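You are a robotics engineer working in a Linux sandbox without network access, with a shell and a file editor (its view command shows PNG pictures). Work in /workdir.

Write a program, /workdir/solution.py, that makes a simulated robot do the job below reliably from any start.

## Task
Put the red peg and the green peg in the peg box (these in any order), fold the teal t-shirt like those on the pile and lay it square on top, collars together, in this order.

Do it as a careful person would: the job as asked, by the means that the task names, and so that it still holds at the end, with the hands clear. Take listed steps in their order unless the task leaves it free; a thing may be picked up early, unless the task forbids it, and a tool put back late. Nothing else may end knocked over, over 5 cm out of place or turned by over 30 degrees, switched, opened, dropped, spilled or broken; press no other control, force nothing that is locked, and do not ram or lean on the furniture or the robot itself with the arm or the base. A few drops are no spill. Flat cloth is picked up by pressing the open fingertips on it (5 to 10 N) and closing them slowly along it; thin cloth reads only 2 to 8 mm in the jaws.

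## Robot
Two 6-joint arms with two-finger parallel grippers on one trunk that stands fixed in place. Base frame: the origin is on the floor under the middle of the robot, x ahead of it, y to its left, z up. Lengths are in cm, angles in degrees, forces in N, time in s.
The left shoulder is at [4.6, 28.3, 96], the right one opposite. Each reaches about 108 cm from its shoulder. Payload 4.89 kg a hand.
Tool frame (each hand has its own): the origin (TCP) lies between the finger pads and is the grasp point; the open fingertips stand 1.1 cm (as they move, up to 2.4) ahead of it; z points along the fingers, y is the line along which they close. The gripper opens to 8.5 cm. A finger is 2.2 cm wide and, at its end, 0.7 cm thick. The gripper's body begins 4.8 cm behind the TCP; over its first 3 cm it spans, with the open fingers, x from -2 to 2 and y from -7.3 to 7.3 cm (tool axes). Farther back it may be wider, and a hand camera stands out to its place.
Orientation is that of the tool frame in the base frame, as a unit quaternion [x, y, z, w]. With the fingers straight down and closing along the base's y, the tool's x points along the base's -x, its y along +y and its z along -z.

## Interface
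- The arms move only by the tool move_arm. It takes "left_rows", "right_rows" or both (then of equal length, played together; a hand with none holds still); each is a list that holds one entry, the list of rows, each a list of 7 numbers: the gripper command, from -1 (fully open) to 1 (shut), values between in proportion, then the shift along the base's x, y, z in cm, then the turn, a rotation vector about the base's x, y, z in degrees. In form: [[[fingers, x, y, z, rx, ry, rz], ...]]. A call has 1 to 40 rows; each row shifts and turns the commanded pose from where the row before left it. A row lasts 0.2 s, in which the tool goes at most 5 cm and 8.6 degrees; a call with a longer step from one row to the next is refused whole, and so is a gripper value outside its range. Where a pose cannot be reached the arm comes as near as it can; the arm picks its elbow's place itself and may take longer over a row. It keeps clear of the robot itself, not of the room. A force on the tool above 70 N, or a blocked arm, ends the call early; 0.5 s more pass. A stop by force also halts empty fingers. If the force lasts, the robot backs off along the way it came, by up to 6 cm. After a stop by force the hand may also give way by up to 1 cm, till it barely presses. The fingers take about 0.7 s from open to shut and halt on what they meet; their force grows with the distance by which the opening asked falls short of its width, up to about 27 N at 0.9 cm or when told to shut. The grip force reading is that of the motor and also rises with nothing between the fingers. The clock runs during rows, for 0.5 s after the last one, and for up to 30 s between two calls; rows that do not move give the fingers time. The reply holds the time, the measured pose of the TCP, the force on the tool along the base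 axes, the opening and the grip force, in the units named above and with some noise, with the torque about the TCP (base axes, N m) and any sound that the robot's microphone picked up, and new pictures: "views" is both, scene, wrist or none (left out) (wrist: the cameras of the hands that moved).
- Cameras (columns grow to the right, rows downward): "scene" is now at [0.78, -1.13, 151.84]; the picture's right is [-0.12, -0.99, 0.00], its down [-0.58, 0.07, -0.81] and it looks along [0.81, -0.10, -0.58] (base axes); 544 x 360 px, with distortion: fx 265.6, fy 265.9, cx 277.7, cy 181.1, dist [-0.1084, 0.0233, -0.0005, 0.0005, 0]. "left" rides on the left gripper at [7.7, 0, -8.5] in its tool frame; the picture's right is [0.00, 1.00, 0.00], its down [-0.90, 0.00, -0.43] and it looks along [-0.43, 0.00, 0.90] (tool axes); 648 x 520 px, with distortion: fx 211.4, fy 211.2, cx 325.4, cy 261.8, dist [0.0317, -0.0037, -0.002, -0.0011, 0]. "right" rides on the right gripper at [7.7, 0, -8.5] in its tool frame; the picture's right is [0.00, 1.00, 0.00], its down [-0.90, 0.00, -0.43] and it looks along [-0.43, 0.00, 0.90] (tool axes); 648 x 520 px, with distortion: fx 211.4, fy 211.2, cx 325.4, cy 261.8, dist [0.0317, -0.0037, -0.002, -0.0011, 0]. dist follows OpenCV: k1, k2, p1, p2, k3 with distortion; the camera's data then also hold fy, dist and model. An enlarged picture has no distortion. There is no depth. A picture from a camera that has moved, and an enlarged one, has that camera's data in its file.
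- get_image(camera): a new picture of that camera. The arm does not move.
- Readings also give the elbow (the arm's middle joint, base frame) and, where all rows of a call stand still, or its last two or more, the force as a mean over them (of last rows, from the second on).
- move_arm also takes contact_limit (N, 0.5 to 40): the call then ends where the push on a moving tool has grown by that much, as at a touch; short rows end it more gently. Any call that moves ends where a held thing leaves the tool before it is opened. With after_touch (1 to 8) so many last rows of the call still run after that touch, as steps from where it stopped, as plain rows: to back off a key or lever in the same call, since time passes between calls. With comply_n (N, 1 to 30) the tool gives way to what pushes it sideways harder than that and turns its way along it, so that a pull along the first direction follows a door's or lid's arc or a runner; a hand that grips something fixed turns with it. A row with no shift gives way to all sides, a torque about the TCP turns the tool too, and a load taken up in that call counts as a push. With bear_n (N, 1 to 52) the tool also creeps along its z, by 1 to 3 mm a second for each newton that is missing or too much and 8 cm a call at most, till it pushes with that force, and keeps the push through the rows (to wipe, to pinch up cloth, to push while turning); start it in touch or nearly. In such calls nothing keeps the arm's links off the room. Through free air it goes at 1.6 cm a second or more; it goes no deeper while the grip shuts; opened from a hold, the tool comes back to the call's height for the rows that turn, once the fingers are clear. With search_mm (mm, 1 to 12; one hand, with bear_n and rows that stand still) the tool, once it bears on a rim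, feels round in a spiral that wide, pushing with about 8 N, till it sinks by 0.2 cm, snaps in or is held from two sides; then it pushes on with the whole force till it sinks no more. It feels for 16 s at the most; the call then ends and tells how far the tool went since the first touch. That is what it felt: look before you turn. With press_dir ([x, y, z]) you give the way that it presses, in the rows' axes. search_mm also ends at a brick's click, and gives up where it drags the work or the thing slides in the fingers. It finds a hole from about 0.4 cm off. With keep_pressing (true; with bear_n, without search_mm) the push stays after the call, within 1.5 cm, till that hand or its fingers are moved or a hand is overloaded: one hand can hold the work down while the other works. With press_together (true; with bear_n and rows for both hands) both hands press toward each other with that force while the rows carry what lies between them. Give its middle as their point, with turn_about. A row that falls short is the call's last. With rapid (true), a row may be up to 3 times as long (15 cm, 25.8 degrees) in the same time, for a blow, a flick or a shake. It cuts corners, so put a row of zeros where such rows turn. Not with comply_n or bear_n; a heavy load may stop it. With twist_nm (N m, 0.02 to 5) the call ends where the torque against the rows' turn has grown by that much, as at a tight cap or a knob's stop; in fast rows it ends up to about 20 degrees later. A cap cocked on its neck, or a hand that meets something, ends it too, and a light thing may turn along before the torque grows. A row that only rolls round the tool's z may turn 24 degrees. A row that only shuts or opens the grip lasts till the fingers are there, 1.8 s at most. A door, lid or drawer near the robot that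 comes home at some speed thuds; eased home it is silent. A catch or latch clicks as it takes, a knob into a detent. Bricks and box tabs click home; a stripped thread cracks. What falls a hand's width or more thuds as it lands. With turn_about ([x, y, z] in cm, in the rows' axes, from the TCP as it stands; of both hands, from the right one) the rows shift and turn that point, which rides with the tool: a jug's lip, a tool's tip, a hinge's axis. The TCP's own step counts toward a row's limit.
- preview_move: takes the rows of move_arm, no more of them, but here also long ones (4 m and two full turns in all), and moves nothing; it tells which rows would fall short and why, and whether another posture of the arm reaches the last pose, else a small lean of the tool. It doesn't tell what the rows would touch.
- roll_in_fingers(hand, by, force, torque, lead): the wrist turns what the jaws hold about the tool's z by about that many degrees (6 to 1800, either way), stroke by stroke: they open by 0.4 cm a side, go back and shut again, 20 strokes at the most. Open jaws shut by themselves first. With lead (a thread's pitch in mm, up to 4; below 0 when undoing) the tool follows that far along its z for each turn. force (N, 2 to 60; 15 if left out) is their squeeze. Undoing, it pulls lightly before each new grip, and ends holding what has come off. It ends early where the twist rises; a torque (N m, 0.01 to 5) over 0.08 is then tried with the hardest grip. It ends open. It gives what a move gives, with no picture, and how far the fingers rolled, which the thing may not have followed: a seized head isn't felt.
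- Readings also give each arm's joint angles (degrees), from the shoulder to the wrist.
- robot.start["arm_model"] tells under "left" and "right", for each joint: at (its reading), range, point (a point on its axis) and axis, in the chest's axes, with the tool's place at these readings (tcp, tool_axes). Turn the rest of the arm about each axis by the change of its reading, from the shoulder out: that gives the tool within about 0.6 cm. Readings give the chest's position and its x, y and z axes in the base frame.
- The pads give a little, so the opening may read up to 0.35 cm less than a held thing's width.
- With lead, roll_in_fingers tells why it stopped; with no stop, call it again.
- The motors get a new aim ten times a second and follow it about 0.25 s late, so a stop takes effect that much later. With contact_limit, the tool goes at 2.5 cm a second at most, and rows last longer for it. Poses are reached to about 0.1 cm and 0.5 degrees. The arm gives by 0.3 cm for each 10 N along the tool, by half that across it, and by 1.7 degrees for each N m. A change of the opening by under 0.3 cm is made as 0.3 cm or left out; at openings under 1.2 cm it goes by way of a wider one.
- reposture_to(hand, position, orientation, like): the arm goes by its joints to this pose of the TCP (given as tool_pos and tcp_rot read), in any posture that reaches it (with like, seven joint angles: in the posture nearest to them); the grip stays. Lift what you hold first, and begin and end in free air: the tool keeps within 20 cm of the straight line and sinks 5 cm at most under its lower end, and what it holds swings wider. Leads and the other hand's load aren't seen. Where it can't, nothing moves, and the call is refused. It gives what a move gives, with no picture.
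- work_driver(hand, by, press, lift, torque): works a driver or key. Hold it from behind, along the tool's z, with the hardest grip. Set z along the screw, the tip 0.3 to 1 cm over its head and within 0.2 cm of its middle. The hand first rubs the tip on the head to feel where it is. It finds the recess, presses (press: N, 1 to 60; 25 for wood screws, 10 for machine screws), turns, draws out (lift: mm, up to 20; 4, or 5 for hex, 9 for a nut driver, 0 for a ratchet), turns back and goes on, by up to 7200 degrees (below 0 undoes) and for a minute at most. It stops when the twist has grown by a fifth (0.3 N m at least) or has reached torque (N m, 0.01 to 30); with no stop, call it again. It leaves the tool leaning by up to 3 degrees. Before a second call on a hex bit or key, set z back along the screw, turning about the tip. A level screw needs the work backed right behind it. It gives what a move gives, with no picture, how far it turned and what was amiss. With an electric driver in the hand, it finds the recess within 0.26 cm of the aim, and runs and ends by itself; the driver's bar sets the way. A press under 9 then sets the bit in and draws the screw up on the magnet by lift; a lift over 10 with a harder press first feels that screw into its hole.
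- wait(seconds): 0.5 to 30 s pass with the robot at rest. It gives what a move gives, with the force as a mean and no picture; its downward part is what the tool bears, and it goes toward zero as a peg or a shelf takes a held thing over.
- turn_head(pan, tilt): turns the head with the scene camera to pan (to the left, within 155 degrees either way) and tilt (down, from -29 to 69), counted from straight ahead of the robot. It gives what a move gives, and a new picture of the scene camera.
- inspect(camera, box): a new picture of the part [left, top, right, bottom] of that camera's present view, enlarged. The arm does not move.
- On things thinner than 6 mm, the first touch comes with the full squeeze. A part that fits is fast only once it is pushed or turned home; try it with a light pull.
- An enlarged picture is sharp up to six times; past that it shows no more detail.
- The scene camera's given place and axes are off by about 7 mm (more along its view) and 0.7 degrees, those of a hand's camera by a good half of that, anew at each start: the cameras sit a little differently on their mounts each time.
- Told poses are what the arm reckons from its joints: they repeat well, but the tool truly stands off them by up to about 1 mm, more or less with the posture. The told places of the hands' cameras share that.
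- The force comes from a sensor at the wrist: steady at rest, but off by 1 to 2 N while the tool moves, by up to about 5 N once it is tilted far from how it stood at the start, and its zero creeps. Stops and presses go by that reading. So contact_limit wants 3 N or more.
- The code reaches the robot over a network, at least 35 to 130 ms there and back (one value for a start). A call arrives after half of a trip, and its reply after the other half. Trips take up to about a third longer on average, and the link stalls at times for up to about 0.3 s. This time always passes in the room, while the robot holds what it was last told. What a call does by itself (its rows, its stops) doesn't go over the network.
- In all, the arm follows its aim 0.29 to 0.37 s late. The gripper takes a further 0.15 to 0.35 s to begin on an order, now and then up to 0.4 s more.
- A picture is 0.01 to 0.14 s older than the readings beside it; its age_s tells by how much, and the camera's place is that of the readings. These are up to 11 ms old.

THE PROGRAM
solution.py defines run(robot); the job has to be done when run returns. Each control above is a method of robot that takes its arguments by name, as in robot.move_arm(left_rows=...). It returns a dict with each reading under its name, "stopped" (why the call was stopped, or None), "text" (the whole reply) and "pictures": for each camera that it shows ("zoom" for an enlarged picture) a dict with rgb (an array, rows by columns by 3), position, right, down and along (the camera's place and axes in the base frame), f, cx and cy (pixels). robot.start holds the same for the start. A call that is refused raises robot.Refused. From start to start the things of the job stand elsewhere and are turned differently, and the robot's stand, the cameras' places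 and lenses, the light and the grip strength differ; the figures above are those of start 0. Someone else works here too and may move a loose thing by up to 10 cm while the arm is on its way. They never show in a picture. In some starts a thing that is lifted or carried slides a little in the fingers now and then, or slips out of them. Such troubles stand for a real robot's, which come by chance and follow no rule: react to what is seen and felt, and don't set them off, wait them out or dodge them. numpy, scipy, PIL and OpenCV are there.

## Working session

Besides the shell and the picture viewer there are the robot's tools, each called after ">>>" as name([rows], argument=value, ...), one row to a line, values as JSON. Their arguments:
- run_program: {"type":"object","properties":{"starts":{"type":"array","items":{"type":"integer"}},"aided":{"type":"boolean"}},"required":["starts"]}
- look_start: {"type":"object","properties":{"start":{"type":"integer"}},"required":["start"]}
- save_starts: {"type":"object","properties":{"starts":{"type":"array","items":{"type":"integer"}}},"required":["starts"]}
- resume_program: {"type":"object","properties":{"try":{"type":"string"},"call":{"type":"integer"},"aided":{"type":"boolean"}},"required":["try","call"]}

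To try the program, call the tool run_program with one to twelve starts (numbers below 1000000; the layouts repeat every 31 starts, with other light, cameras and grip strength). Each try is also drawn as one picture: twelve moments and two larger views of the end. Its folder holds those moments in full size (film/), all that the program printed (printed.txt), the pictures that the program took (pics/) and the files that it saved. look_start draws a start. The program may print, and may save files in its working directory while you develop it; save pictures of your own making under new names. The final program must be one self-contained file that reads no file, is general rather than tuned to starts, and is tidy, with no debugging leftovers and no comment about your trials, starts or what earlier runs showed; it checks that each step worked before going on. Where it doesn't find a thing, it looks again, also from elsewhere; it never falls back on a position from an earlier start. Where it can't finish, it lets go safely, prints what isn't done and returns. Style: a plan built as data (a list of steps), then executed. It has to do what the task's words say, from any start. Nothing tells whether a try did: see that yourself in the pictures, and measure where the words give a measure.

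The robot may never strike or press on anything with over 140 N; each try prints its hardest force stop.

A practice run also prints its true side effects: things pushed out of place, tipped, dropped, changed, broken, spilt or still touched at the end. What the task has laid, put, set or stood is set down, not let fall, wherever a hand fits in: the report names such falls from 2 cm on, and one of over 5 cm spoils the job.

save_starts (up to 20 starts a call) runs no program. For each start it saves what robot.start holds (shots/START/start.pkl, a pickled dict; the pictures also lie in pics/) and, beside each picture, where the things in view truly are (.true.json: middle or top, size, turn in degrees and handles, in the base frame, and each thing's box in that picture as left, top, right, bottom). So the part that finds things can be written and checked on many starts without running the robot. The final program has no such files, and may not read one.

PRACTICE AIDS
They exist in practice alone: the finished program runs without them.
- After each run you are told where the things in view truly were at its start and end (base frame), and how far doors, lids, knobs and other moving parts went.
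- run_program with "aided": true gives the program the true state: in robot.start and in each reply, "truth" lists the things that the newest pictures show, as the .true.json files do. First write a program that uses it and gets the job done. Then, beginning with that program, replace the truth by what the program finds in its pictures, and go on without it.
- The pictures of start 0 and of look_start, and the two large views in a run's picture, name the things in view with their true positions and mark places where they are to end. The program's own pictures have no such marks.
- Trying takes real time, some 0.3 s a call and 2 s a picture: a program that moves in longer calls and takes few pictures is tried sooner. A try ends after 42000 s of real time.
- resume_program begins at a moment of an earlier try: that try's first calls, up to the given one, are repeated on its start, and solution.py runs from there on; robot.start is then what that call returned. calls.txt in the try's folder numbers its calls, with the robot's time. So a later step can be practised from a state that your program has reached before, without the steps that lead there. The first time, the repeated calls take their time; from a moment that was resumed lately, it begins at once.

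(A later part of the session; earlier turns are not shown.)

View /workdir/tmp/m0.png

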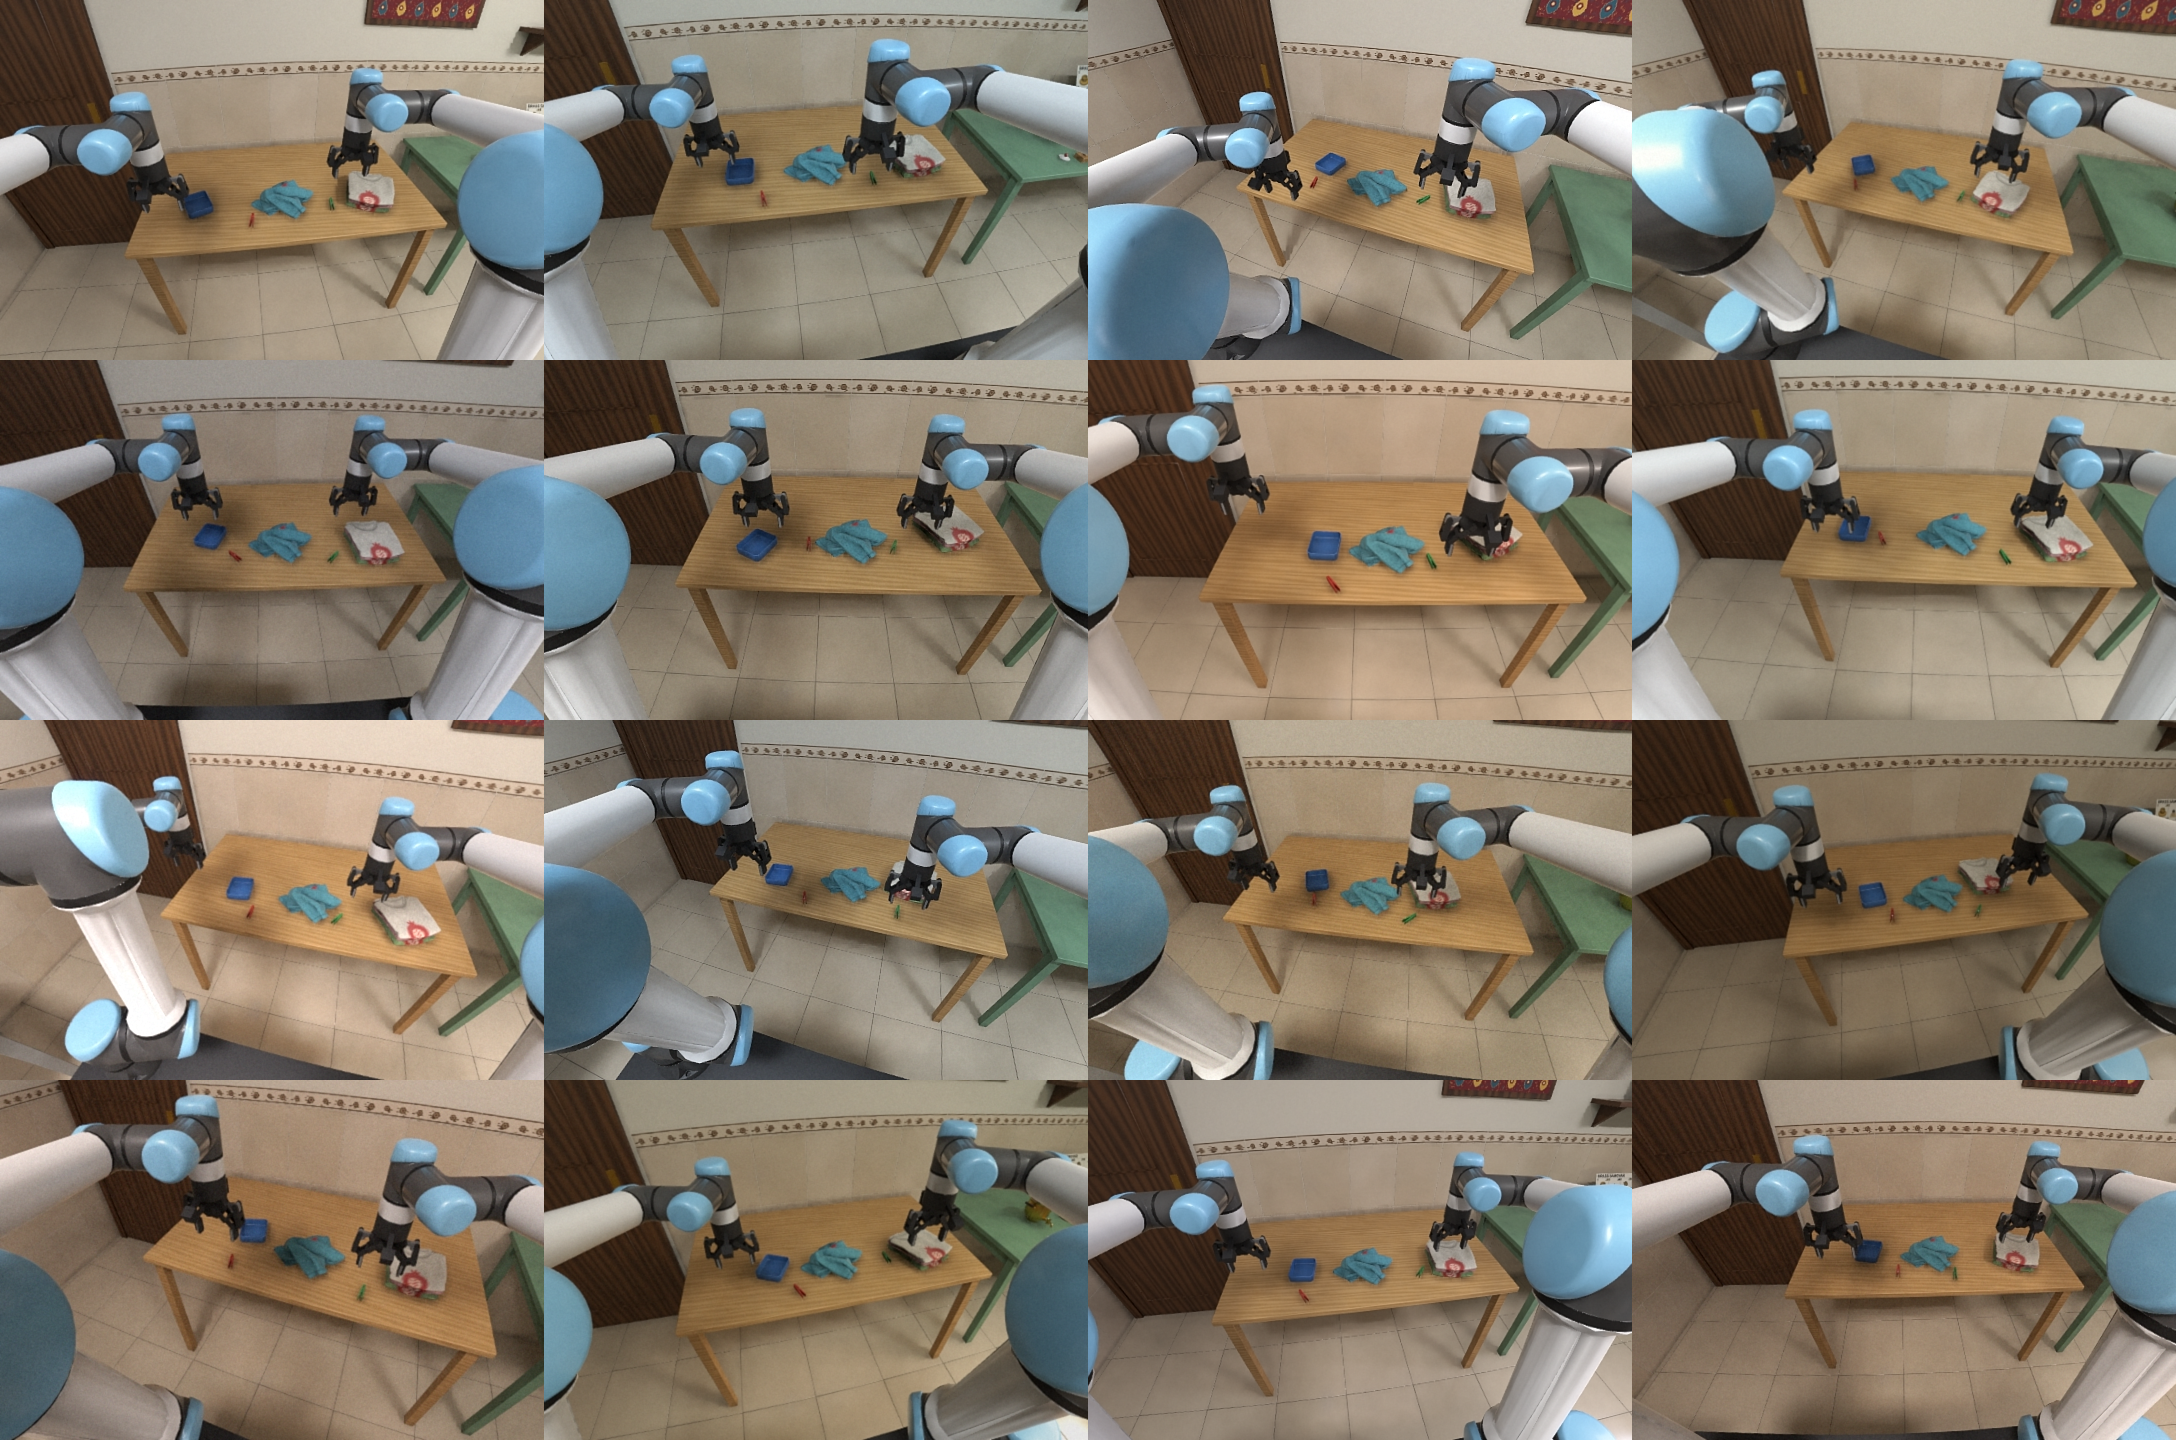

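View /workdir/tmp/m1.png

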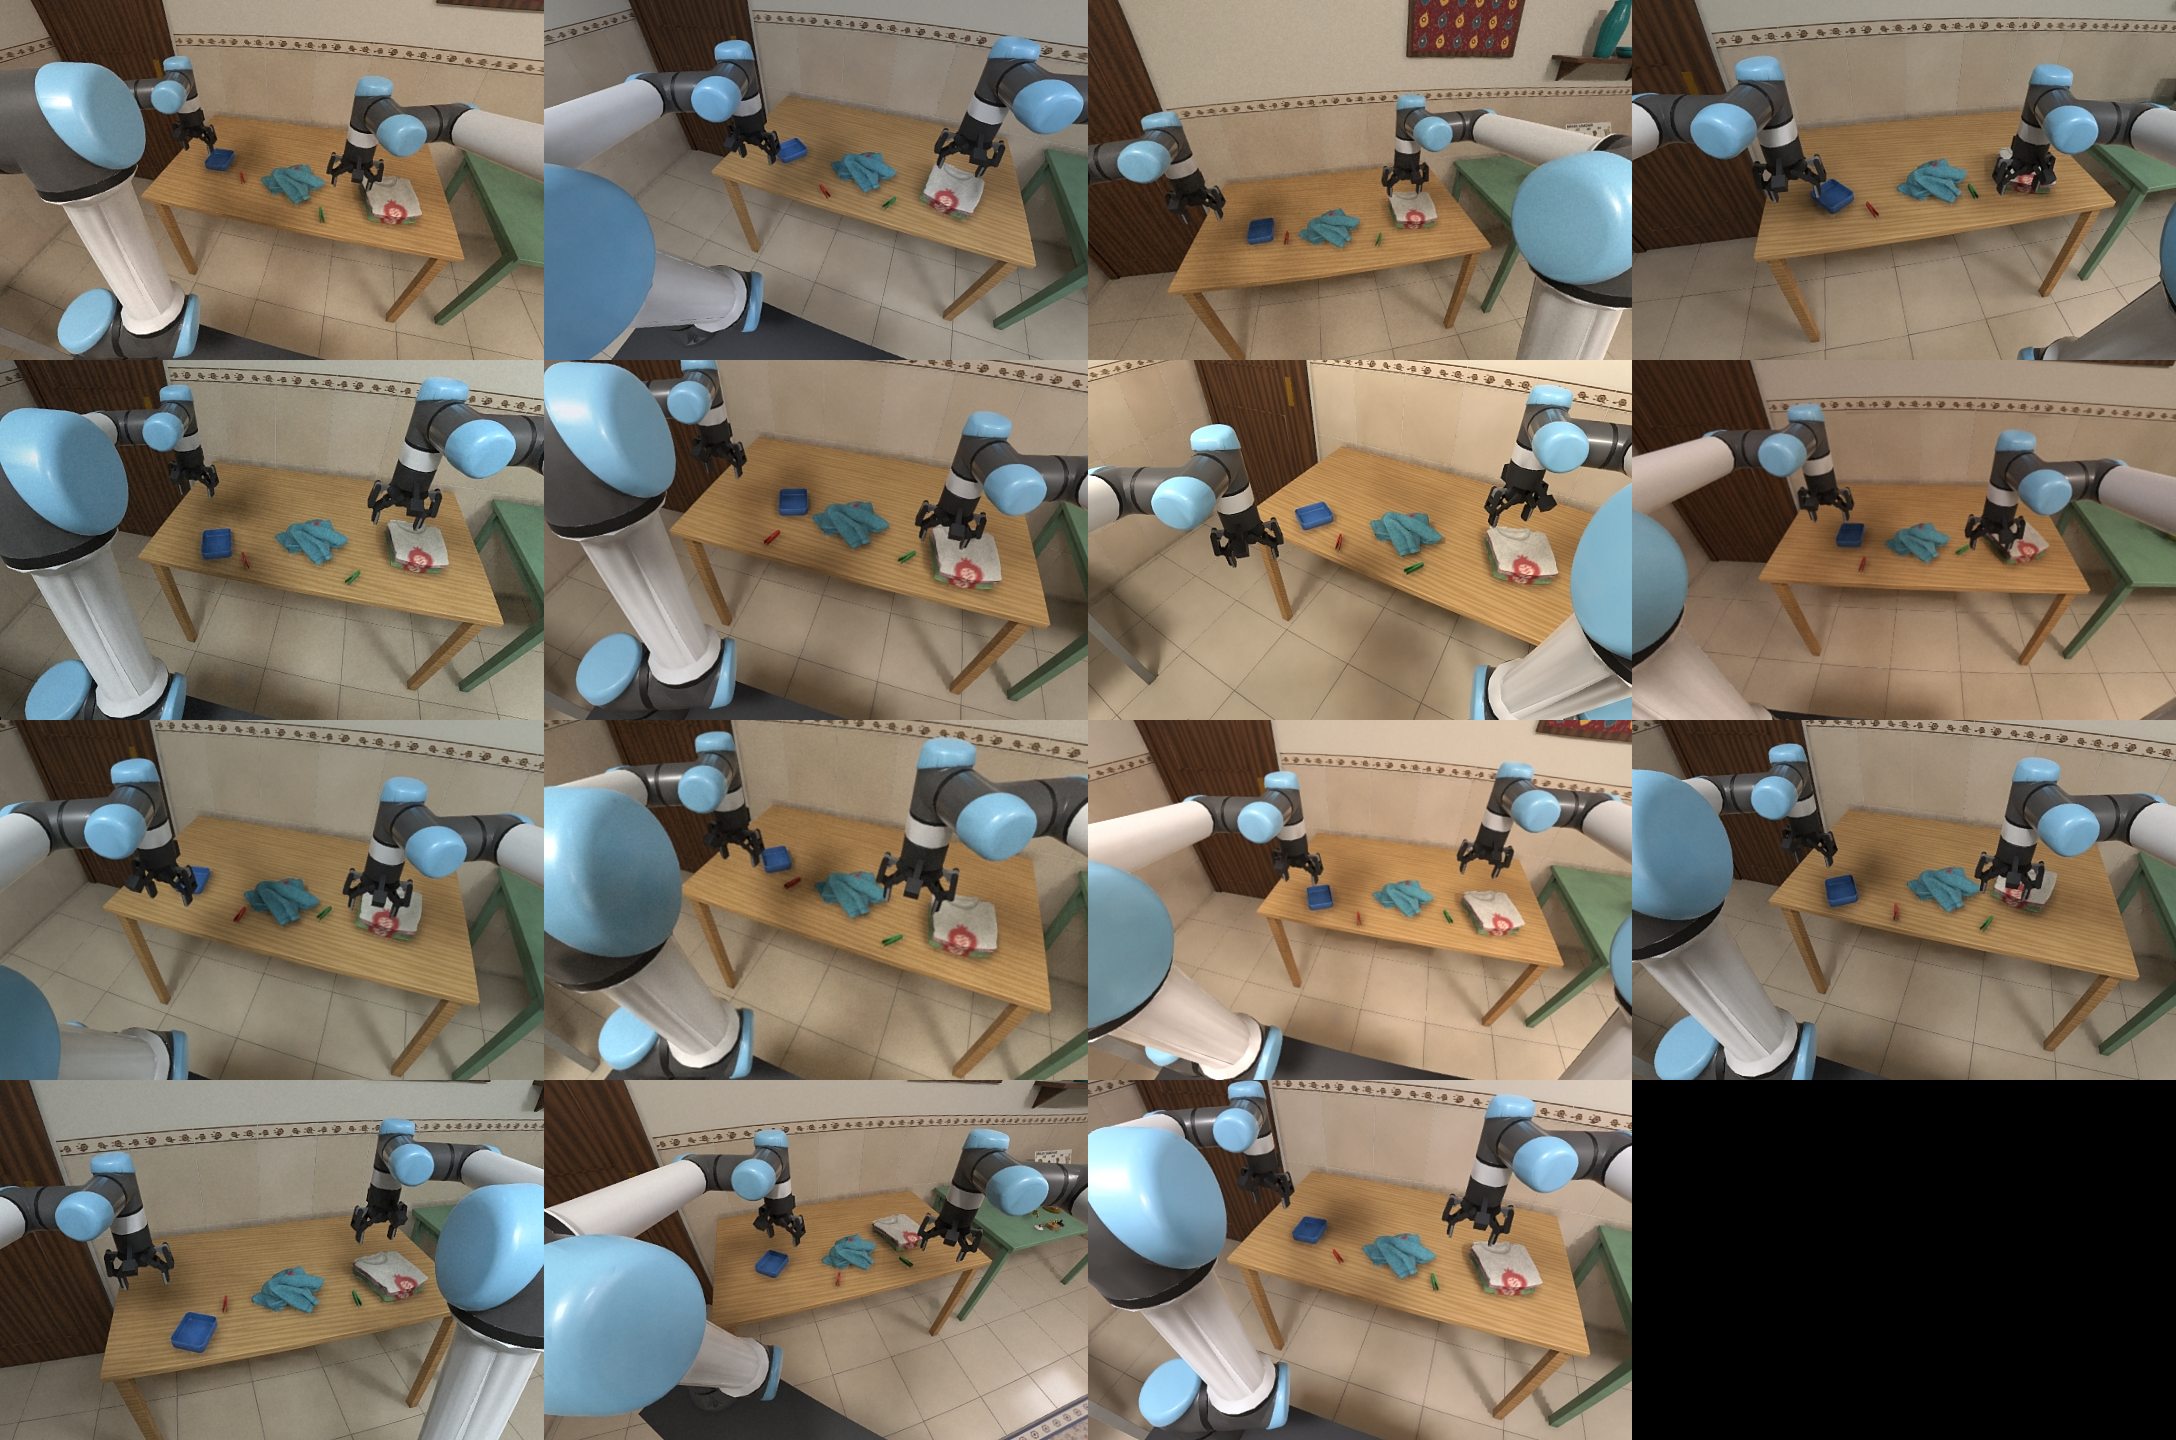

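```bash
mkdir -p /workdir/dev; cd /workdir/dev; cat > base0.py <<'EOF'
import time, pickle
import numpy as np, cv2
from scipy.spatial.transform import Rotation as Rot
DOWN = Rot.from_quat([0,1,0,0])
def ori(yaw=0, tilt=0, az=0):
    ax = np.array([np.sin(np.radians(az)), -np.cos(np.radians(az)), 0])
    return Rot.from_rotvec(ax*np.radians(tilt))*Rot.from_euler('z',yaw,degrees=True)*DOWN
class Bot:
    def __init__(s, robot):
        s.r=robot; s.last=robot.start; s.g={h:(-1 if robot.start[h+'_opening']>7 else 1) for h in ('left','right')}; s.n=0
    def pos(s,h): return np.array(s.last[h+'_tool_pos'])
    def rot(s,h): return Rot.from_quat(s.last[h+'_tcp_rot'])
    def show(s,tag=''):
        l=s.last
        print(tag,'t=%.1f'%l['clock'],'stop',l['stopped'],*['| %s %s F%s o%.2f g%.1f'%(h[0],l[h+'_tool_pos'],l[h+'_wrist_force'],l[h+'_opening'],l[h+'_grasp_force']) for h in ('left','right')])
    def keep(s,rep,name):
        pickle.dump(rep,open(name+'.pkl','wb'))
        for t in rep.get('truth') or []:
            if 'teal' in t['name']: print(name,t)
    def go(s, step=4.0, dstep=8.0, hold=0, **kw):
        tg={h:kw.pop(h) for h in ('left','right') if h in kw}
        n=1; d={}
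        for h,(p,R) in tg.items():
            dp=np.array(p,float)-s.pos(h); dr=((R if R is not None else s.rot(h))*s.rot(h).inv()).as_rotvec(degrees=True)
            d[h]=(dp,dr); n=max(n,int(np.ceil(np.linalg.norm(dp)/step)),int(np.ceil(np.linalg.norm(dr)/dstep)))
        rows={h:[[s.g[h],*(d[h][0]/n),*(d[h][1]/n)]]*n+[[s.g[h],0,0,0,0,0,0]]*hold for h in tg}
        return s.rows(rows,**kw)
    def rows(s,rows,**kw):
        n=len(next(iter(rows.values())))
        for i in range(0,n,40):
            s.last=s.r.move_arm(**{h+'_rows':[[[float(x) for x in r] for r in v[i:i+40]]] for h,v in rows.items()},**kw)
            if s.last['stopped']: break
        for h,v in rows.items(): s.g[h]=v[-1][0]
        s.show()
        return s.last
EOF
cat > e1.py <<'EOF'
def run(robot):
    b=Bot(robot); t0=time.time()
    b.go(left=([80,25,112],ori(0,20,0)),right=([82,-43,105],ori(0,20,0)))
    print(time.time()-t0)
    b.keep(robot.get_image(camera='right'),'pile')
    b.keep(robot.inspect(camera='right',box=[200,130,450,330]),'pilez')
    print(time.time()-t0)
    b.go(right=([86,-4,103],ori(0,20,0)),left=([70,40,112],ori(0,20,0)))
    b.keep(robot.get_image(camera='right'),'heap')
    r=robot.inspect(camera='right',box=[200,130,450,330]); b.keep(r,'heapz'); print(r['text'])
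    print(r['truth'])
    print(time.time()-t0)
    b.go(right=([50,-55,112],ori(0,0,0)),left=([50,55,112],ori(0,0,0)))
    b.keep(robot.turn_head(pan=0,tilt=45),'scene')
    r=robot.inspect(camera='scene',box=[180,100,380,230]); b.keep(r,'scenez')
    print(time.time()-t0)
    print(robot.preview_move(right_rows=[[[-1,50,55,-37,0,0,0]]]))
    print([a for a in dir(robot) if not a.startswith('_')])
EOF
cat base0.py e1.py > ../solution.py
```

```text
(no output)
```

>>> run_program(starts=[4], aided=true)

```text
start 4: the program ran to its end; ended at 11 s after 10 calls; force stops 0; side effects: none; picture: runs/004_start4/film.png
truly, at the start (base frame, cm): red peg middle [73.6, 16.5, 74.8], turned 45.0 degrees; eid pegs top [85.4, 28.5, 74.4], turned -108.0 degrees; green peg middle [71.9, -25.4, 74.8], turned -42.0 degrees; teal t-shirt middle [81.5, -3.8, 76.6], its own corners (two of the hem, then the upper outer ends) [[76.0, -6.1, 74.6], [78.5, -1.5, 74.2], [82.4, -7.2, 74.1], [81.3, 10.8, 74.7]], the middle of its top edge [85.4, 0.0, 74.2], 20% lying open; folded t-shirt middle [78.7, -43.7, 79.2], turned -87.0 degrees; folded t-shirt middle [80.0, -43.5, 77.1], turned -86.0 degrees; folded t-shirt middle [79.3, -43.2, 75.0], turned -89.0 degrees; peg box middle [85.4, 28.5, 75.7], turned -108.0 degrees
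truly, at the end (base frame, cm): red peg middle [73.6, 16.5, 74.8], turned 45.0 degrees; eid pegs top [85.4, 28.5, 74.4], turned -108.0 degrees; green peg middle [71.9, -25.4, 74.8], turned -42.0 degrees; teal t-shirt middle [81.5, -3.8, 76.6], its own corners (two of the hem, then the upper outer ends) [[76.0, -6.1, 74.6], [78.5, -1.5, 74.2], [82.4, -7.2, 74.1], [81.3, 10.8, 74.7]], the middle of its top edge [85.4, 0.0, 74.2], 20% lying open
p': [85.4, 28.5, 74.4], 'size': [10.4, 12.4], 'yaw': -108.0}, {'name': 'green peg', 'centre': [71.9, -25.4, 74.8], 'size': [7.2, 1.6, 1.6], 'yaw': -42.0, 'tilt': 0, 'foot_top_z': [74.0, 75.6]}, {'name': 'teal t-shirt', 'centre': [81.5, -3.8, 76.6], 'corners': [[82.1, -17.2, 77.0], [92.9, -0.3, 74.3], [80.2, 11.1, 74.8], [69.1, -7.2, 74.6]], 'top_z': 82.1, 'own_corners': [[76.0, -6.1, 74.6], [78.5, -1.5, 74.2], [82.4, -7.2, 74.1], [81.3, 10.8, 74.7]], 'lies_open': 0.2, 'neck': [85.4, 0.0, 74.2]}, {'name': 'peg box', 'centre': [85.4, 28.5, 75.7], 'size': [11.0, 13.0, 3.5], 'yaw': -108.0, 'tilt': 0, 'foot_top_z': [74.0, 77.5]}]
22.769784450531006
 t=9.2 stop None | l [50.01, 55.11, 111.99] F[0.4, 0.0, -0.3] o8.52 g0.1 | r [49.93, -54.99, 112.07] F[-0.4, 0.5, 0.5] o8.52 g0.1
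scene {'name': 'teal t-shirt', 'centre': [81.5, -3.8, 76.6], 'corners': [[82.1, -17.2, 77.0], [92.9, -0.3, 74.3], [80.2, 11.1, 74.8], [69.1, -7.2, 74.6]], 'top_z': 82.1, 'own_corners': [[76.0, -6.1, 74.6], [78.5, -1.5, 74.2], [82.4, -7.2, 74.1], [81.3, 10.8, 74.7]], 'lies_open': 0.2, 'neck': [85.4, 0.0, 74.2]}
scenez {'name': 'teal t-shirt', 'centre': [81.5, -3.8, 76.6], 'corners': [[82.1, -17.2, 77.0], [92.9, -0.3, 74.3], [80.2, 11.1, 74.8], [69.1, -7.2, 74.6]], 'top_z': 82.1, 'own_corners': [[76.0, -6.1, 74.6], [78.5, -1.5, 74.2], [82.4, -7.2, 74.1], [81.3, 10.8, 74.7]], 'lies_open': 0.2, 'neck': [85.4, 0.0, 74.2]}
36.28503656387329
{'stopped': None, 'text': 'right hand would fall short: row 1 (row 1: joint 3 at its end (1 is at the shoulder); short by 13.1 cm and 0.0 degrees; no clear posture reaches the last pose from here)', 'right hand would fall short': 'row 1 (row 1: joint 3 at its end (1 is at the shoulder); short by 13.1 cm and 0.0 degrees; no clear posture reaches the last pose from here)', 'truth': [{'name': 'red peg', 'centre': [73.6, 16.5, 74.8], 'size': [7.2, 1.6, 1.6], 'yaw': 45.0, 'tilt': 0, 'foot_top_z': [74.0, 75.6]}, {'name': 'eid pegs', 'top': [85.4, 28.5, 74.4], 'size': [10.4, 12.4], 'yaw': -108.0}, {'name': 'green peg', 'centre': [71.9, -25.4, 74.8], 'size': [7.2, 1.6, 1.6], 'yaw': -42.0, 'tilt': 0, 'foot_top_z': [74.0, 75.6]}, {'name': 'teal t-shirt', 'centre': [81.5, -3.8, 76.6], 'corners': [[82.1, -17.2, 77.0], [92.9, -0.3, 74.3], [80.2, 11.1, 74.8], [69.1, -7.2, 74.6]], 'top_z': 82.1, 'own_corners': [[76.0, -6.1, 74.6], [78.5, -1.5, 74.2], [82.4, -7.2, 74.1], [81.3, 10.8, 74.7]], 'lies_open': 0.2, 'neck': [85.4, 0.0, 74.2]}], 'pictures': {}}
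['Refused', 'start']
```

```bash
cd /workdir; ls -R runs/004_start4; cut -c1-200 runs/004_start4/printed.txt | head -20; cat runs/004_start4/calls.txt | cut -c1-200; cat runs/004_start4/pics/*zoom*.json | head -3
```

```text
runs/004_start4:
calls.txt
film
film.png
heap.pkl
heapz.pkl
pics
pile.pkl
pilez.pkl
printed.txt
scene.pkl
scenez.pkl
solution.py

runs/004_start4/film:
00_0s.png
01_0s.png
02_5s.png
03_5s.png
04_5s.png
05_5s.png
06_10s.png
07_10s.png
08_10s.png
09_10s.png
10_11s.png
11_11s.png

runs/004_start4/pics:
000_left.json
000_left.png
000_right.json
000_right.png
000_scene.json
000_scene.png
002_right.json
002_right.png
003_zoom.json
003_zoom.png
006_right.json
006_right.png
007_zoom.json
007_zoom.png
009_scene.json
009_scene.png
010_zoom.json
010_zoom.png
 t=2.2 stop None | l [80.04, 25.03, 111.99] F[-0.3, -0.4, -0.7] o8.52 g0.2 | r [81.98, -42.97, 104.98] F[-1.6, 1.2, -0.4] o8.52 g0.2
6.410340070724487
pile {'name': 'teal t-shirt', 'centre': [81.5, -3.8, 76.6], 'corners': [[82.1, -17.2, 77.0], [92.9, -0.3, 74.3], [80.2, 11.1, 74.8], [69.1, -7.2, 74.6]], 'top_z': 82.1, 'own_corners': [[76.0, -6.1, 74
pilez {'name': 'teal t-shirt', 'centre': [81.5, -3.8, 76.6], 'corners': [[82.1, -17.2, 77.0], [92.9, -0.3, 74.3], [80.2, 11.1, 74.8], [69.1, -7.2, 74.6]], 'top_z': 82.1, 'own_corners': [[76.0, -6.1, 7
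9.368442058563232
 t=5.1 stop None | l [69.98, 40.03, 111.99] F[0.4, -0.7, -0.7] o8.52 g0.0 | r [85.98, -3.88, 102.94] F[-0.9, 0.3, -0.2] o8.52 g0.0
heap {'name': 'teal t-shirt', 'centre': [81.5, -3.8, 76.6], 'corners': [[82.1, -17.2, 77.0], [92.9, -0.3, 74.3], [80.2, 11.1, 74.8], [69.1, -7.2, 74.6]], 'top_z': 82.1, 'own_corners': [[76.0, -6.1, 74
heapz {'name': 'teal t-shirt', 'centre': [81.5, -3.8, 76.6], 'corners': [[82.1, -17.2, 77.0], [92.9, -0.3, 74.3], [80.2, 11.1, 74.8], [69.1, -7.2, 74.6]], 'top_z': 82.1, 'own_corners': [[76.0, -6.1, 7
2.62 times; it has an f, cx and cy of its own
[{'name': 'red peg', 'centre': [73.6, 16.5, 74.8], 'size': [7.2, 1.6, 1.6], 'yaw': 45.0, 'tilt': 0, 'foot_top_z': [74.0, 75.6]}, {'name': 'eid pegs', 'top': [85.4, 28.5, 74.4], 'size': [10.4, 12.4], '
22.769784450531006
 t=9.2 stop None | l [50.01, 55.11, 111.99] F[0.4, 0.0, -0.3] o8.52 g0.1 | r [49.93, -54.99, 112.07] F[-0.4, 0.5, 0.5] o8.52 g0.1
scene {'name': 'teal t-shirt', 'centre': [81.5, -3.8, 76.6], 'corners': [[82.1, -17.2, 77.0], [92.9, -0.3, 74.3], [80.2, 11.1, 74.8], [69.1, -7.2, 74.6]], 'top_z': 82.1, 'own_corners': [[76.0, -6.1, 7
scenez {'name': 'teal t-shirt', 'centre': [81.5, -3.8, 76.6], 'corners': [[82.1, -17.2, 77.0], [92.9, -0.3, 74.3], [80.2, 11.1, 74.8], [69.1, -7.2, 74.6]], 'top_z': 82.1, 'own_corners': [[76.0, -6.1, 
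36.28503656387329
{'stopped': None, 'text': 'right hand would fall short: row 1 (row 1: joint 3 at its end (1 is at the shoulder); short by 13.1 cm and 0.0 degrees; no clear posture reaches the last pose from here)', '
['Refused', 'start']
1 2.2 s move_arm
2 2.2 s get_image
3 2.3 s inspect
4 5.1 s move_arm
5 5.2 s get_image
6 5.2 s inspect
7 9.2 s move_arm
8 10.3 s turn_head
9 10.4 s inspect
10 10.5 s preview_move
{"position": [71.88, -43.04, 110.3], "right": [-0.0028, 1.0, 0.0042], "down": [0.7012, -0.0011, 0.713], "along": [0.713, 0.005, -0.7012], "f": 554.4, "cx": 324.3, "cy": 340.7, "age_s": 0.029}{"position": [75.89, -3.92, 108.32], "right": [-0.0026, 1.0, -0.0045], "down": [0.7018, 0.005, 0.7123], "along": [0.7123, -0.0013, -0.7018], "f": 554.4, "cx": 324.3, "cy": 340.7, "age_s": 0.015}{"position": [0.12, 0.01, 150.34], "right": [0.0016, -1.0, 0.0], "down": [-0.7059, -0.0011, -0.7083], "along": [0.7083, 0.0011, -0.7059], "f": 655.9, "cx": 265.7, "cy": 223.3, "age_s": 0.03}
```

View /workdir/runs/004_start4/pics/003_zoom.png

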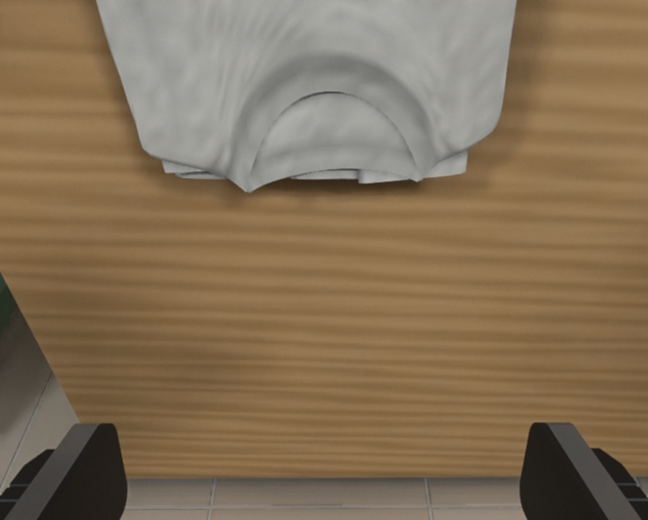

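View /workdir/runs/004_start4/pics/007_zoom.png

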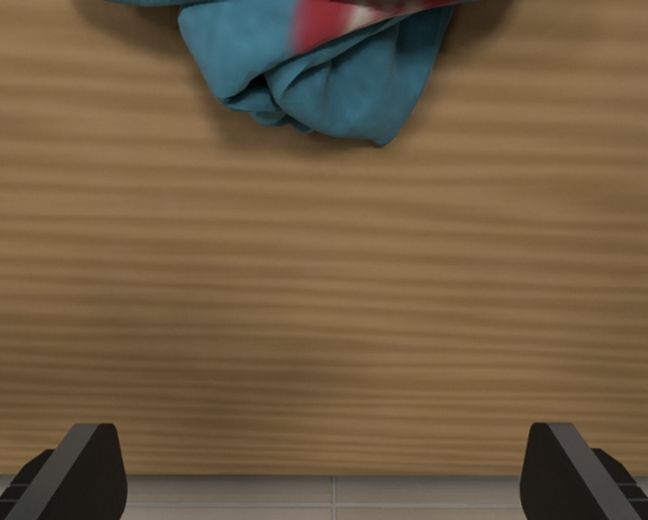

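View /workdir/runs/004_start4/pics/010_zoom.png

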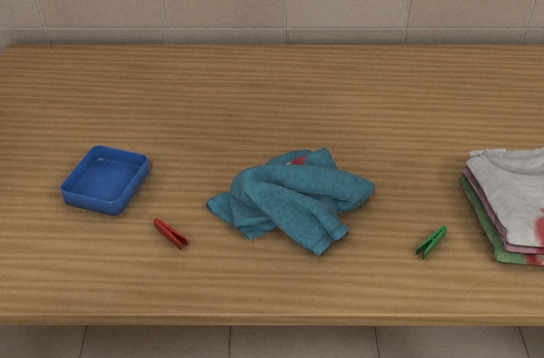

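View /workdir/runs/004_start4/pics/009_scene.png

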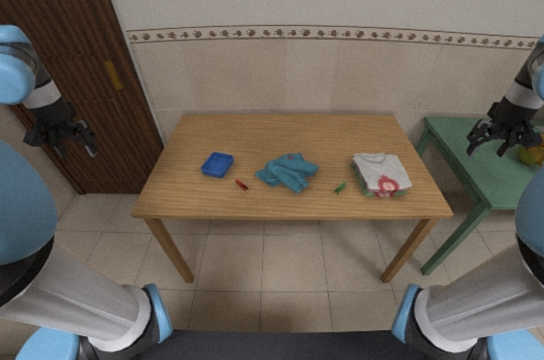

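```bash
cd /workdir/dev; cat > cam.py <<'EOF'
import numpy as np, cv2, json, pickle
def load(path):
    p=json.load(open(path.replace('.png','.json'))); p={k:(np.array(v) if isinstance(v,list) else v) for k,v in p.items()}
    p['rgb']=cv2.imread(path)[:,:,::-1].copy(); return p
def project(p,P):
    d=np.asarray(P,float)-p['position']; z=d@p['along']; zz=np.maximum(z,1e-3); x=d@p['right']/zz; y=d@p['down']/zz
    r2=x*x+y*y
    if p.get('dist') is not None:
        k1,k2,p1,p2,k3=p['dist']; g=1+k1*r2+k2*r2**2+k3*r2**3
        x,y=x*g+2*p1*x*y+p2*(r2+2*x*x), y*g+p1*(r2+2*y*y)+2*p2*x*y
    u=p['f']*x+p['cx']; v=p.get('fy',p['f'])*y+p['cy']
    bad=(z<=0)|(r2>4.5)
    return np.stack([np.where(bad,-1e4,u),np.where(bad,-1e4,v)],-1)
def top(p,x0,x1,y0,y1,s=6,z=74.):
    xs=x1-(np.arange(int((x1-x0)*s))+.5)/s; ys=y1-(np.arange(int((y1-y0)*s))+.5)/s
    X,Y=np.meshgrid(xs,ys,indexing='ij')
    uv=project(p,np.stack([X,Y,X*0+z],-1)).astype(np.float32)
    return cv2.remap(p['rgb'],uv[...,0],uv[...,1],cv2.INTER_CUBIC)
def grid(im,x0,x1,y0,y1,s=6,d=10):
    im=im.copy()
    for x in range(int(np.ceil(x0/d))*d,int(x1)+1,d):
        r=int((x1-x)*s); cv2.putText(im,str(x),(0,r),0,.4,(255,255,0),1)
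        for y in range(int(np.ceil(y0/d))*d,int(y1)+1,d): cv2.drawMarker(im,(int((y1-y)*s),r),(255,255,255),0,5)
    for y in range(int(np.ceil(y0/d))*d,int(y1)+1,d): cv2.putText(im,str(y),(int((y1-y)*s)-8,10),0,.4,(255,255,0),1)
    return im
def save(n,im): cv2.imwrite('/workdir/tmp/'+n+'.png',im[:,:,::-1])
EOF
python3 -c "
from cam import *
R='../runs/004_start4/pics/'
a=grid(top(load(R+'009_scene.png'),45,135,-80,70,7),45,135,-80,70,7)
b=grid(top(load(R+'002_right.png'),55,100,-65,-20,11,80.2),55,100,-65,-20,11)
c=grid(top(load(R+'006_right.png'),55,100,-25,20,11,75),55,100,-25,20,11)
bc=np.hstack([b,c]); bc=np.pad(bc,((0,0),(0,a.shape[1]-bc.shape[1]),(0,0)))
save('a',np.vstack([a,bc]))
"
```

```text
(no output)
```

View /workdir/tmp/a.png

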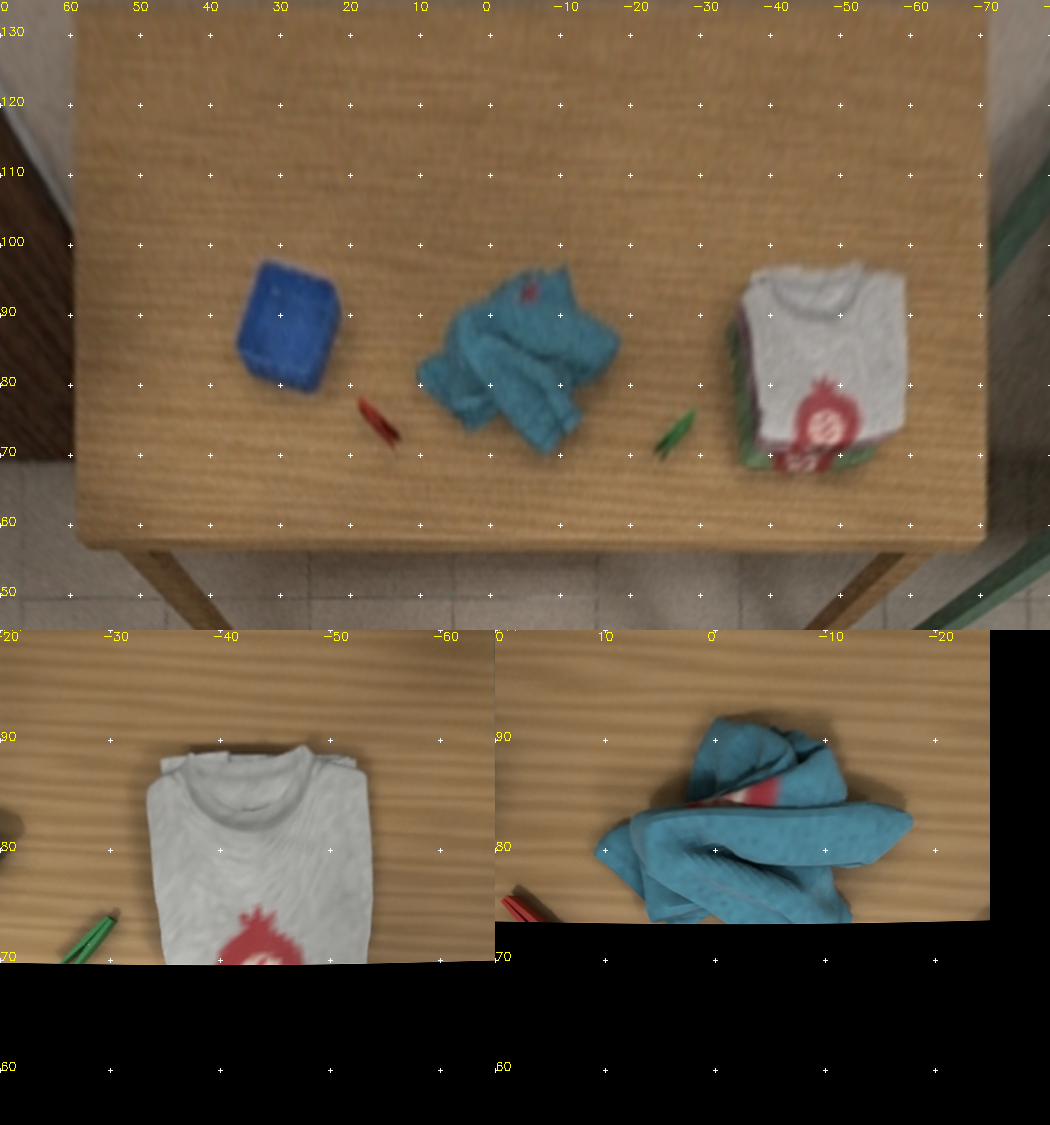

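```bash
cd /workdir/dev; cat >> base0.py <<'EOF'
def gcmd(w): return float(np.clip(1-2*w/8.5,-1,1))
def thing(rep,n): return [t for t in rep['truth'] if t['name']==n][0]
def fingers(b,h,w,n=1):
    b.g[h]=gcmd(w); b.rows({h:[[b.g[h],0,0,0,0,0,0]]*n})
def pinch(b,h,w0=4,force=7,n=8):
    g0=b.g[h]
    b.rows({h:[[g0,0,0,0,0,0,0]]*3+[[g0+(1-g0)*(i+1)/n,0,0,0,0,0,0] for i in range(n)]+[[1,0,0,0,0,0,0]]*3},bear_n=force)
def snap(b,name,box=None,cam='scene'):
    r=b.r.get_image(camera=cam) if box is None else b.r.inspect(camera=cam,box=box)
    for t in r.get('truth') or []:
        if 'teal' in t['name']: print(name,{k:v for k,v in t.items() if k not in ('name','box')})
    p=list(r['pictures'].values())[0]; pickle.dump(p,open(name+'.pkl','wb'))
EOF
cat > e2.py <<'EOF'
def run(robot):
    b=Bot(robot); t0=time.time()
    box=np.array(thing(robot.start,'peg box')['centre'])
    for n,off in (('red peg',2),('green peg',-2)):
        t=thing(robot.start,n); p=np.array(t['centre'])
        h='left'
        if n=='green peg':
            b.go(right=([50,-55,112],ori(0,0,0)))
        b.g[h]=gcmd(4.5)
        R=ori(t['yaw'],15 if n=='green peg' else 0,-42)
        ax=R.apply([0,0,1])
        b.go(left=(p+[0,0,1.9]-ax*8,R)); b.go(left=(p+[0,0,0]-ax*1.9,R),step=2)
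        fingers(b,h,0)
        b.go(left=(p+[0,0,12],R)); b.go(left=(box+[0,off,12],ori(-18))); b.go(left=([box[0],box[1]+off,77.3],ori(-18)),step=2)
        fingers(b,h,3.5); b.go(left=(box+[0,off,12],ori(-18)))
        print(time.time()-t0)
    b.go(left=([55,50,112],ori()),right=([79,-2,92],ori(30)))
    robot.turn_head(pan=0,tilt=40)
    snap(b,'a')
    print(time.time()-t0)
    b.g['right']=gcmd(6)
    b.go(right=([79,-2,84],ori(30)))
    b.go(right=([79,-2,75],ori(30)),contact_limit=4)
    print(time.time()-t0)
    pinch(b,'right')
    print(time.time()-t0)
    b.go(right=([70,-2,135],ori(30)),hold=5)
    print(time.time()-t0)
    snap(b,'b')
    snap(b,'bz',[170,60,370,230])
EOF
cat base0.py e2.py > ../solution.py
```

```text
(no output)
```

>>> run_program(starts=[4], aided=true)

```text
start 4: the program ran to its end; ended at 58 s after 26 calls; force stops 0; side effects: eid tee is still touched; picture: runs/005_start4/film.png
truly, at the start (base frame, cm): red peg middle [73.6, 16.5, 74.8], turned 45.0 degrees; eid pegs top [85.4, 28.5, 74.4], turned -108.0 degrees; green peg middle [71.9, -25.4, 74.8], turned -42.0 degrees; teal t-shirt middle [81.5, -3.8, 76.6], its own corners (two of the hem, then the upper outer ends) [[76.0, -6.1, 74.6], [78.5, -1.5, 74.2], [82.4, -7.2, 74.1], [81.3, 10.8, 74.7]], the middle of its top edge [85.4, 0.0, 74.2], 20% lying open; folded t-shirt middle [78.7, -43.7, 79.2], turned -87.0 degrees; folded t-shirt middle [80.0, -43.5, 77.1], turned -86.0 degrees; folded t-shirt middle [79.3, -43.2, 75.0], turned -89.0 degrees; peg box middle [85.4, 28.5, 75.7], turned -108.0 degrees
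truly, at the end (base frame, cm): red peg middle [85.5, 30.4, 75.2], turned -18.0 degrees; eid pegs top [85.5, 28.4, 74.4], turned -108.0 degrees; green peg middle [85.5, 26.4, 75.2], turned -18.0 degrees; teal t-shirt middle [73.5, -1.5, 105.2], its own corners (two of the hem, then the upper outer ends) [[68.2, -5.2, 107.0], [67.5, -2.9, 99.9], [71.6, -4.2, 90.1], [69.3, 7.0, 89.6]], the middle of its top edge [78.0, -1.3, 93.0], 13% lying open
6.69] F[-0.5, 0.4, 1.3] o1.44 g43.0 | r [49.97, -54.95, 111.96] F[0.4, -0.3, -0.3] o8.52 g0.0
 t=24.7 stop None | l [71.87, -25.39, 86.75] F[0.0, 0.4, -0.4] o1.44 g42.5 | r [49.96, -54.95, 111.97] F[0.1, 0.3, 0.5] o8.52 g0.0
 t=28.2 stop None | l [85.46, 26.53, 87.77] F[0.0, -0.4, -0.2] o1.44 g42.8 | r [49.99, -54.91, 111.98] F[0.1, 0.5, 0.8] o8.52 g0.0
 t=30.2 stop None | l [85.48, 26.48, 77.7] F[-1.4, 0.9, 7.8] o1.44 g42.2 | r [49.95, -54.95, 111.98] F[-0.2, 0.2, 0.3] o8.52 g0.1
 t=31.9 stop None | l [85.47, 26.49, 77.66] F[-0.3, 0.2, -0.1] o3.48 g0.0 | r [49.97, -54.94, 111.97] F[0.0, 0.1, 0.5] o8.52 g0.0
 t=33.3 stop None | l [85.3, 26.48, 87.29] F[0.0, -0.1, -0.4] o3.48 g0.0 | r [49.97, -54.94, 111.97] F[-0.2, 0.1, 0.1] o8.52 g0.0
140.86408615112305
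 t=37.2 stop None | l [55.14, 49.99, 111.94] F[0.3, 0.5, -0.2] o3.48 g0.1 | r [79.0, -1.98, 91.96] F[0.0, 0.5, 1.0] o8.52 g0.0
a {'centre': [81.5, -3.8, 76.6], 'corners': [[82.1, -17.2, 77.0], [92.9, -0.3, 74.3], [80.2, 11.1, 74.8], [69.1, -7.2, 74.6]], 'top_z': 82.1, 'own_corners': [[76.0, -6.1, 74.6], [78.5, -1.5, 74.2], [82.4, -7.2, 74.1], [81.3, 10.8, 74.7]], 'lies_open': 0.2, 'neck': [85.4, 0.0, 74.2]}
158.96902418136597
 t=40.3 stop None | l [55.15, 49.97, 111.94] F[0.7, 0.3, -0.1] o3.48 g0.0 | r [78.99, -2.01, 83.98] F[0.1, -0.1, 0.4] o6.04 g0.0
 t=43.9 stop stopped in row 3 (right hand): the force on the tool changed by as much as was asked; the commanded pose now lies on the row's line, as far along as the tool got | l [55.15, 49.97, 111.94] F[0.6, 0.3, 0.0] o3.48 g0.1 | r [79.0, -1.98, 77.86] F[-0.8, -0.1, 2.7] o6.04 g0.3
255.7267496585846
 t=54.2 stop None | l [55.13, 49.98, 111.95] F[0.3, 0.3, 0.0] o3.48 g0.0 | r [79.05, -2.08, 77.81] F[1.1, -0.4, 7.0] o0.84 g16.3
711.985105752945
 t=57.4 stop None | l [55.15, 49.96, 111.95] F[0.3, 0.1, 0.4] o3.48 g0.1 | r [72.27, -1.95, 119.65] F[0.2, 0.0, -0.2] o0.76 g11.8
826.1402821540833
b {'centre': [73.9, -1.7, 105.2], 'corners': [[76.0, -11.1, 107.6], [85.5, -4.8, 94.0], [69.3, 7.7, 90.4], [63.5, -3.1, 109.8]], 'top_z': 120.0, 'own_corners': [[68.4, -5.4, 107.0], [67.8, -3.2, 99.8], [72.7, -4.4, 90.0], [70.2, 6.5, 89.4]], 'lies_open': 0.13, 'neck': [78.9, -1.6, 93.1]}
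bz {'centre': [73.6, -1.6, 105.2], 'corners': [[75.9, -11.1, 107.4], [84.7, -4.8, 93.7], [68.7, 8.0, 90.6], [64.9, -8.2, 112.9]], 'top_z': 120.0, 'own_corners': [[68.2, -5.3, 107.0], [67.6, -3.0, 99.8], [71.9, -4.3, 90.0], [69.6, 6.8, 89.5]], 'lies_open': 0.13, 'neck': [78.2, -1.4, 93.0]}
```

```bash
cd /workdir; which gcc g++ cc clang tcc rustc go; python3 -c "import numba" ; python3 -c "import torch"; python3 -c "import sklearn"; python3 -c "import matplotlib"; python3 --version; ls $(python3 -c "import numpy,os;print(os.path.dirname(os.path.dirname(numpy.__file__)))"); cat runs/005_start4/calls.txt | tr '\n' ';'; lscpu | grep -E "Model name|Flags" | cut -c1-900
```

```text
Python 3.13.15
OpenGL
PIL
__pycache__
absl
absl_py-2.2.2.dist-info
etils
etils-1.12.0.dist-info
fsspec
fsspec-2024.12.0.dist-info
glfw
glfw-2.10.0.dist-info
importlib_resources
importlib_resources-6.4.4.dist-info
mujoco
mujoco-3.10.0.dist-info
mujoco.libs
numpy
numpy-2.3.5.dist-info
numpy.libs
pillow-12.3.0.dist-info
pillow.libs
pyopengl-3.1.10.dist-info
scipy
scipy-1.16.1.dist-info
scipy.libs
typing_extensions-4.15.0.dist-info
typing_extensions.py
zipp
zipp-3.21.0.dist-info
1 1.9 s move_arm;2 3.5 s move_arm;3 5.0 s move_arm;4 6.4 s move_arm;5 8.8 s move_arm;6 10.7 s move_arm;7 12.2 s move_arm;8 13.6 s move_arm;9 16.1 s move_arm;10 19.9 s move_arm;11 21.4 s move_arm;12 23.2 s move_arm;13 24.7 s move_arm;14 28.2 s move_arm;15 30.2 s move_arm;16 31.9 s move_arm;17 33.3 s move_arm;18 37.2 s move_arm;19 38.4 s turn_head;20 38.5 s get_image;21 40.3 s move_arm;22 43.9 s move_arm;23 54.2 s move_arm;24 57.4 s move_arm;25 57.5 s get_image;26 57.6 s inspect;which: no gcc in (/usr/local/sbin:/usr/local/bin:/usr/sbin:/usr/bin:/sbin:/bin)
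which: no g++ in (/usr/local/sbin:/usr/local/bin:/usr/sbin:/usr/bin:/sbin:/bin)
which: no cc in (/usr/local/sbin:/usr/local/bin:/usr/sbin:/usr/bin:/sbin:/bin)
which: no clang in (/usr/local/sbin:/usr/local/bin:/usr/sbin:/usr/bin:/sbin:/bin)
which: no tcc in (/usr/local/sbin:/usr/local/bin:/usr/sbin:/usr/bin:/sbin:/bin)
which: no rustc in (/usr/local/sbin:/usr/local/bin:/usr/sbin:/usr/bin:/sbin:/bin)
which: no go in (/usr/local/sbin:/usr/local/bin:/usr/sbin:/usr/bin:/sbin:/bin)
Traceback (most recent call last):
  File "<string>", line 1, in <module>
    import numba
ModuleNotFoundError: No module named 'numba'
Traceback (most recent call last):
  File "<string>", line 1, in <module>
    import torch
ModuleNotFoundError: No module named 'torch'
Traceback (most recent call last):
  File "<string>", line 1, in <module>
    import sklearn
ModuleNotFoundError: No module named 'sklearn'
Traceback (most recent call last):
  File "<string>", line 1, in <module>
    import matplotlib
ModuleNotFoundError: No module named 'matplotlib'
bash: lscpu: command not found
```

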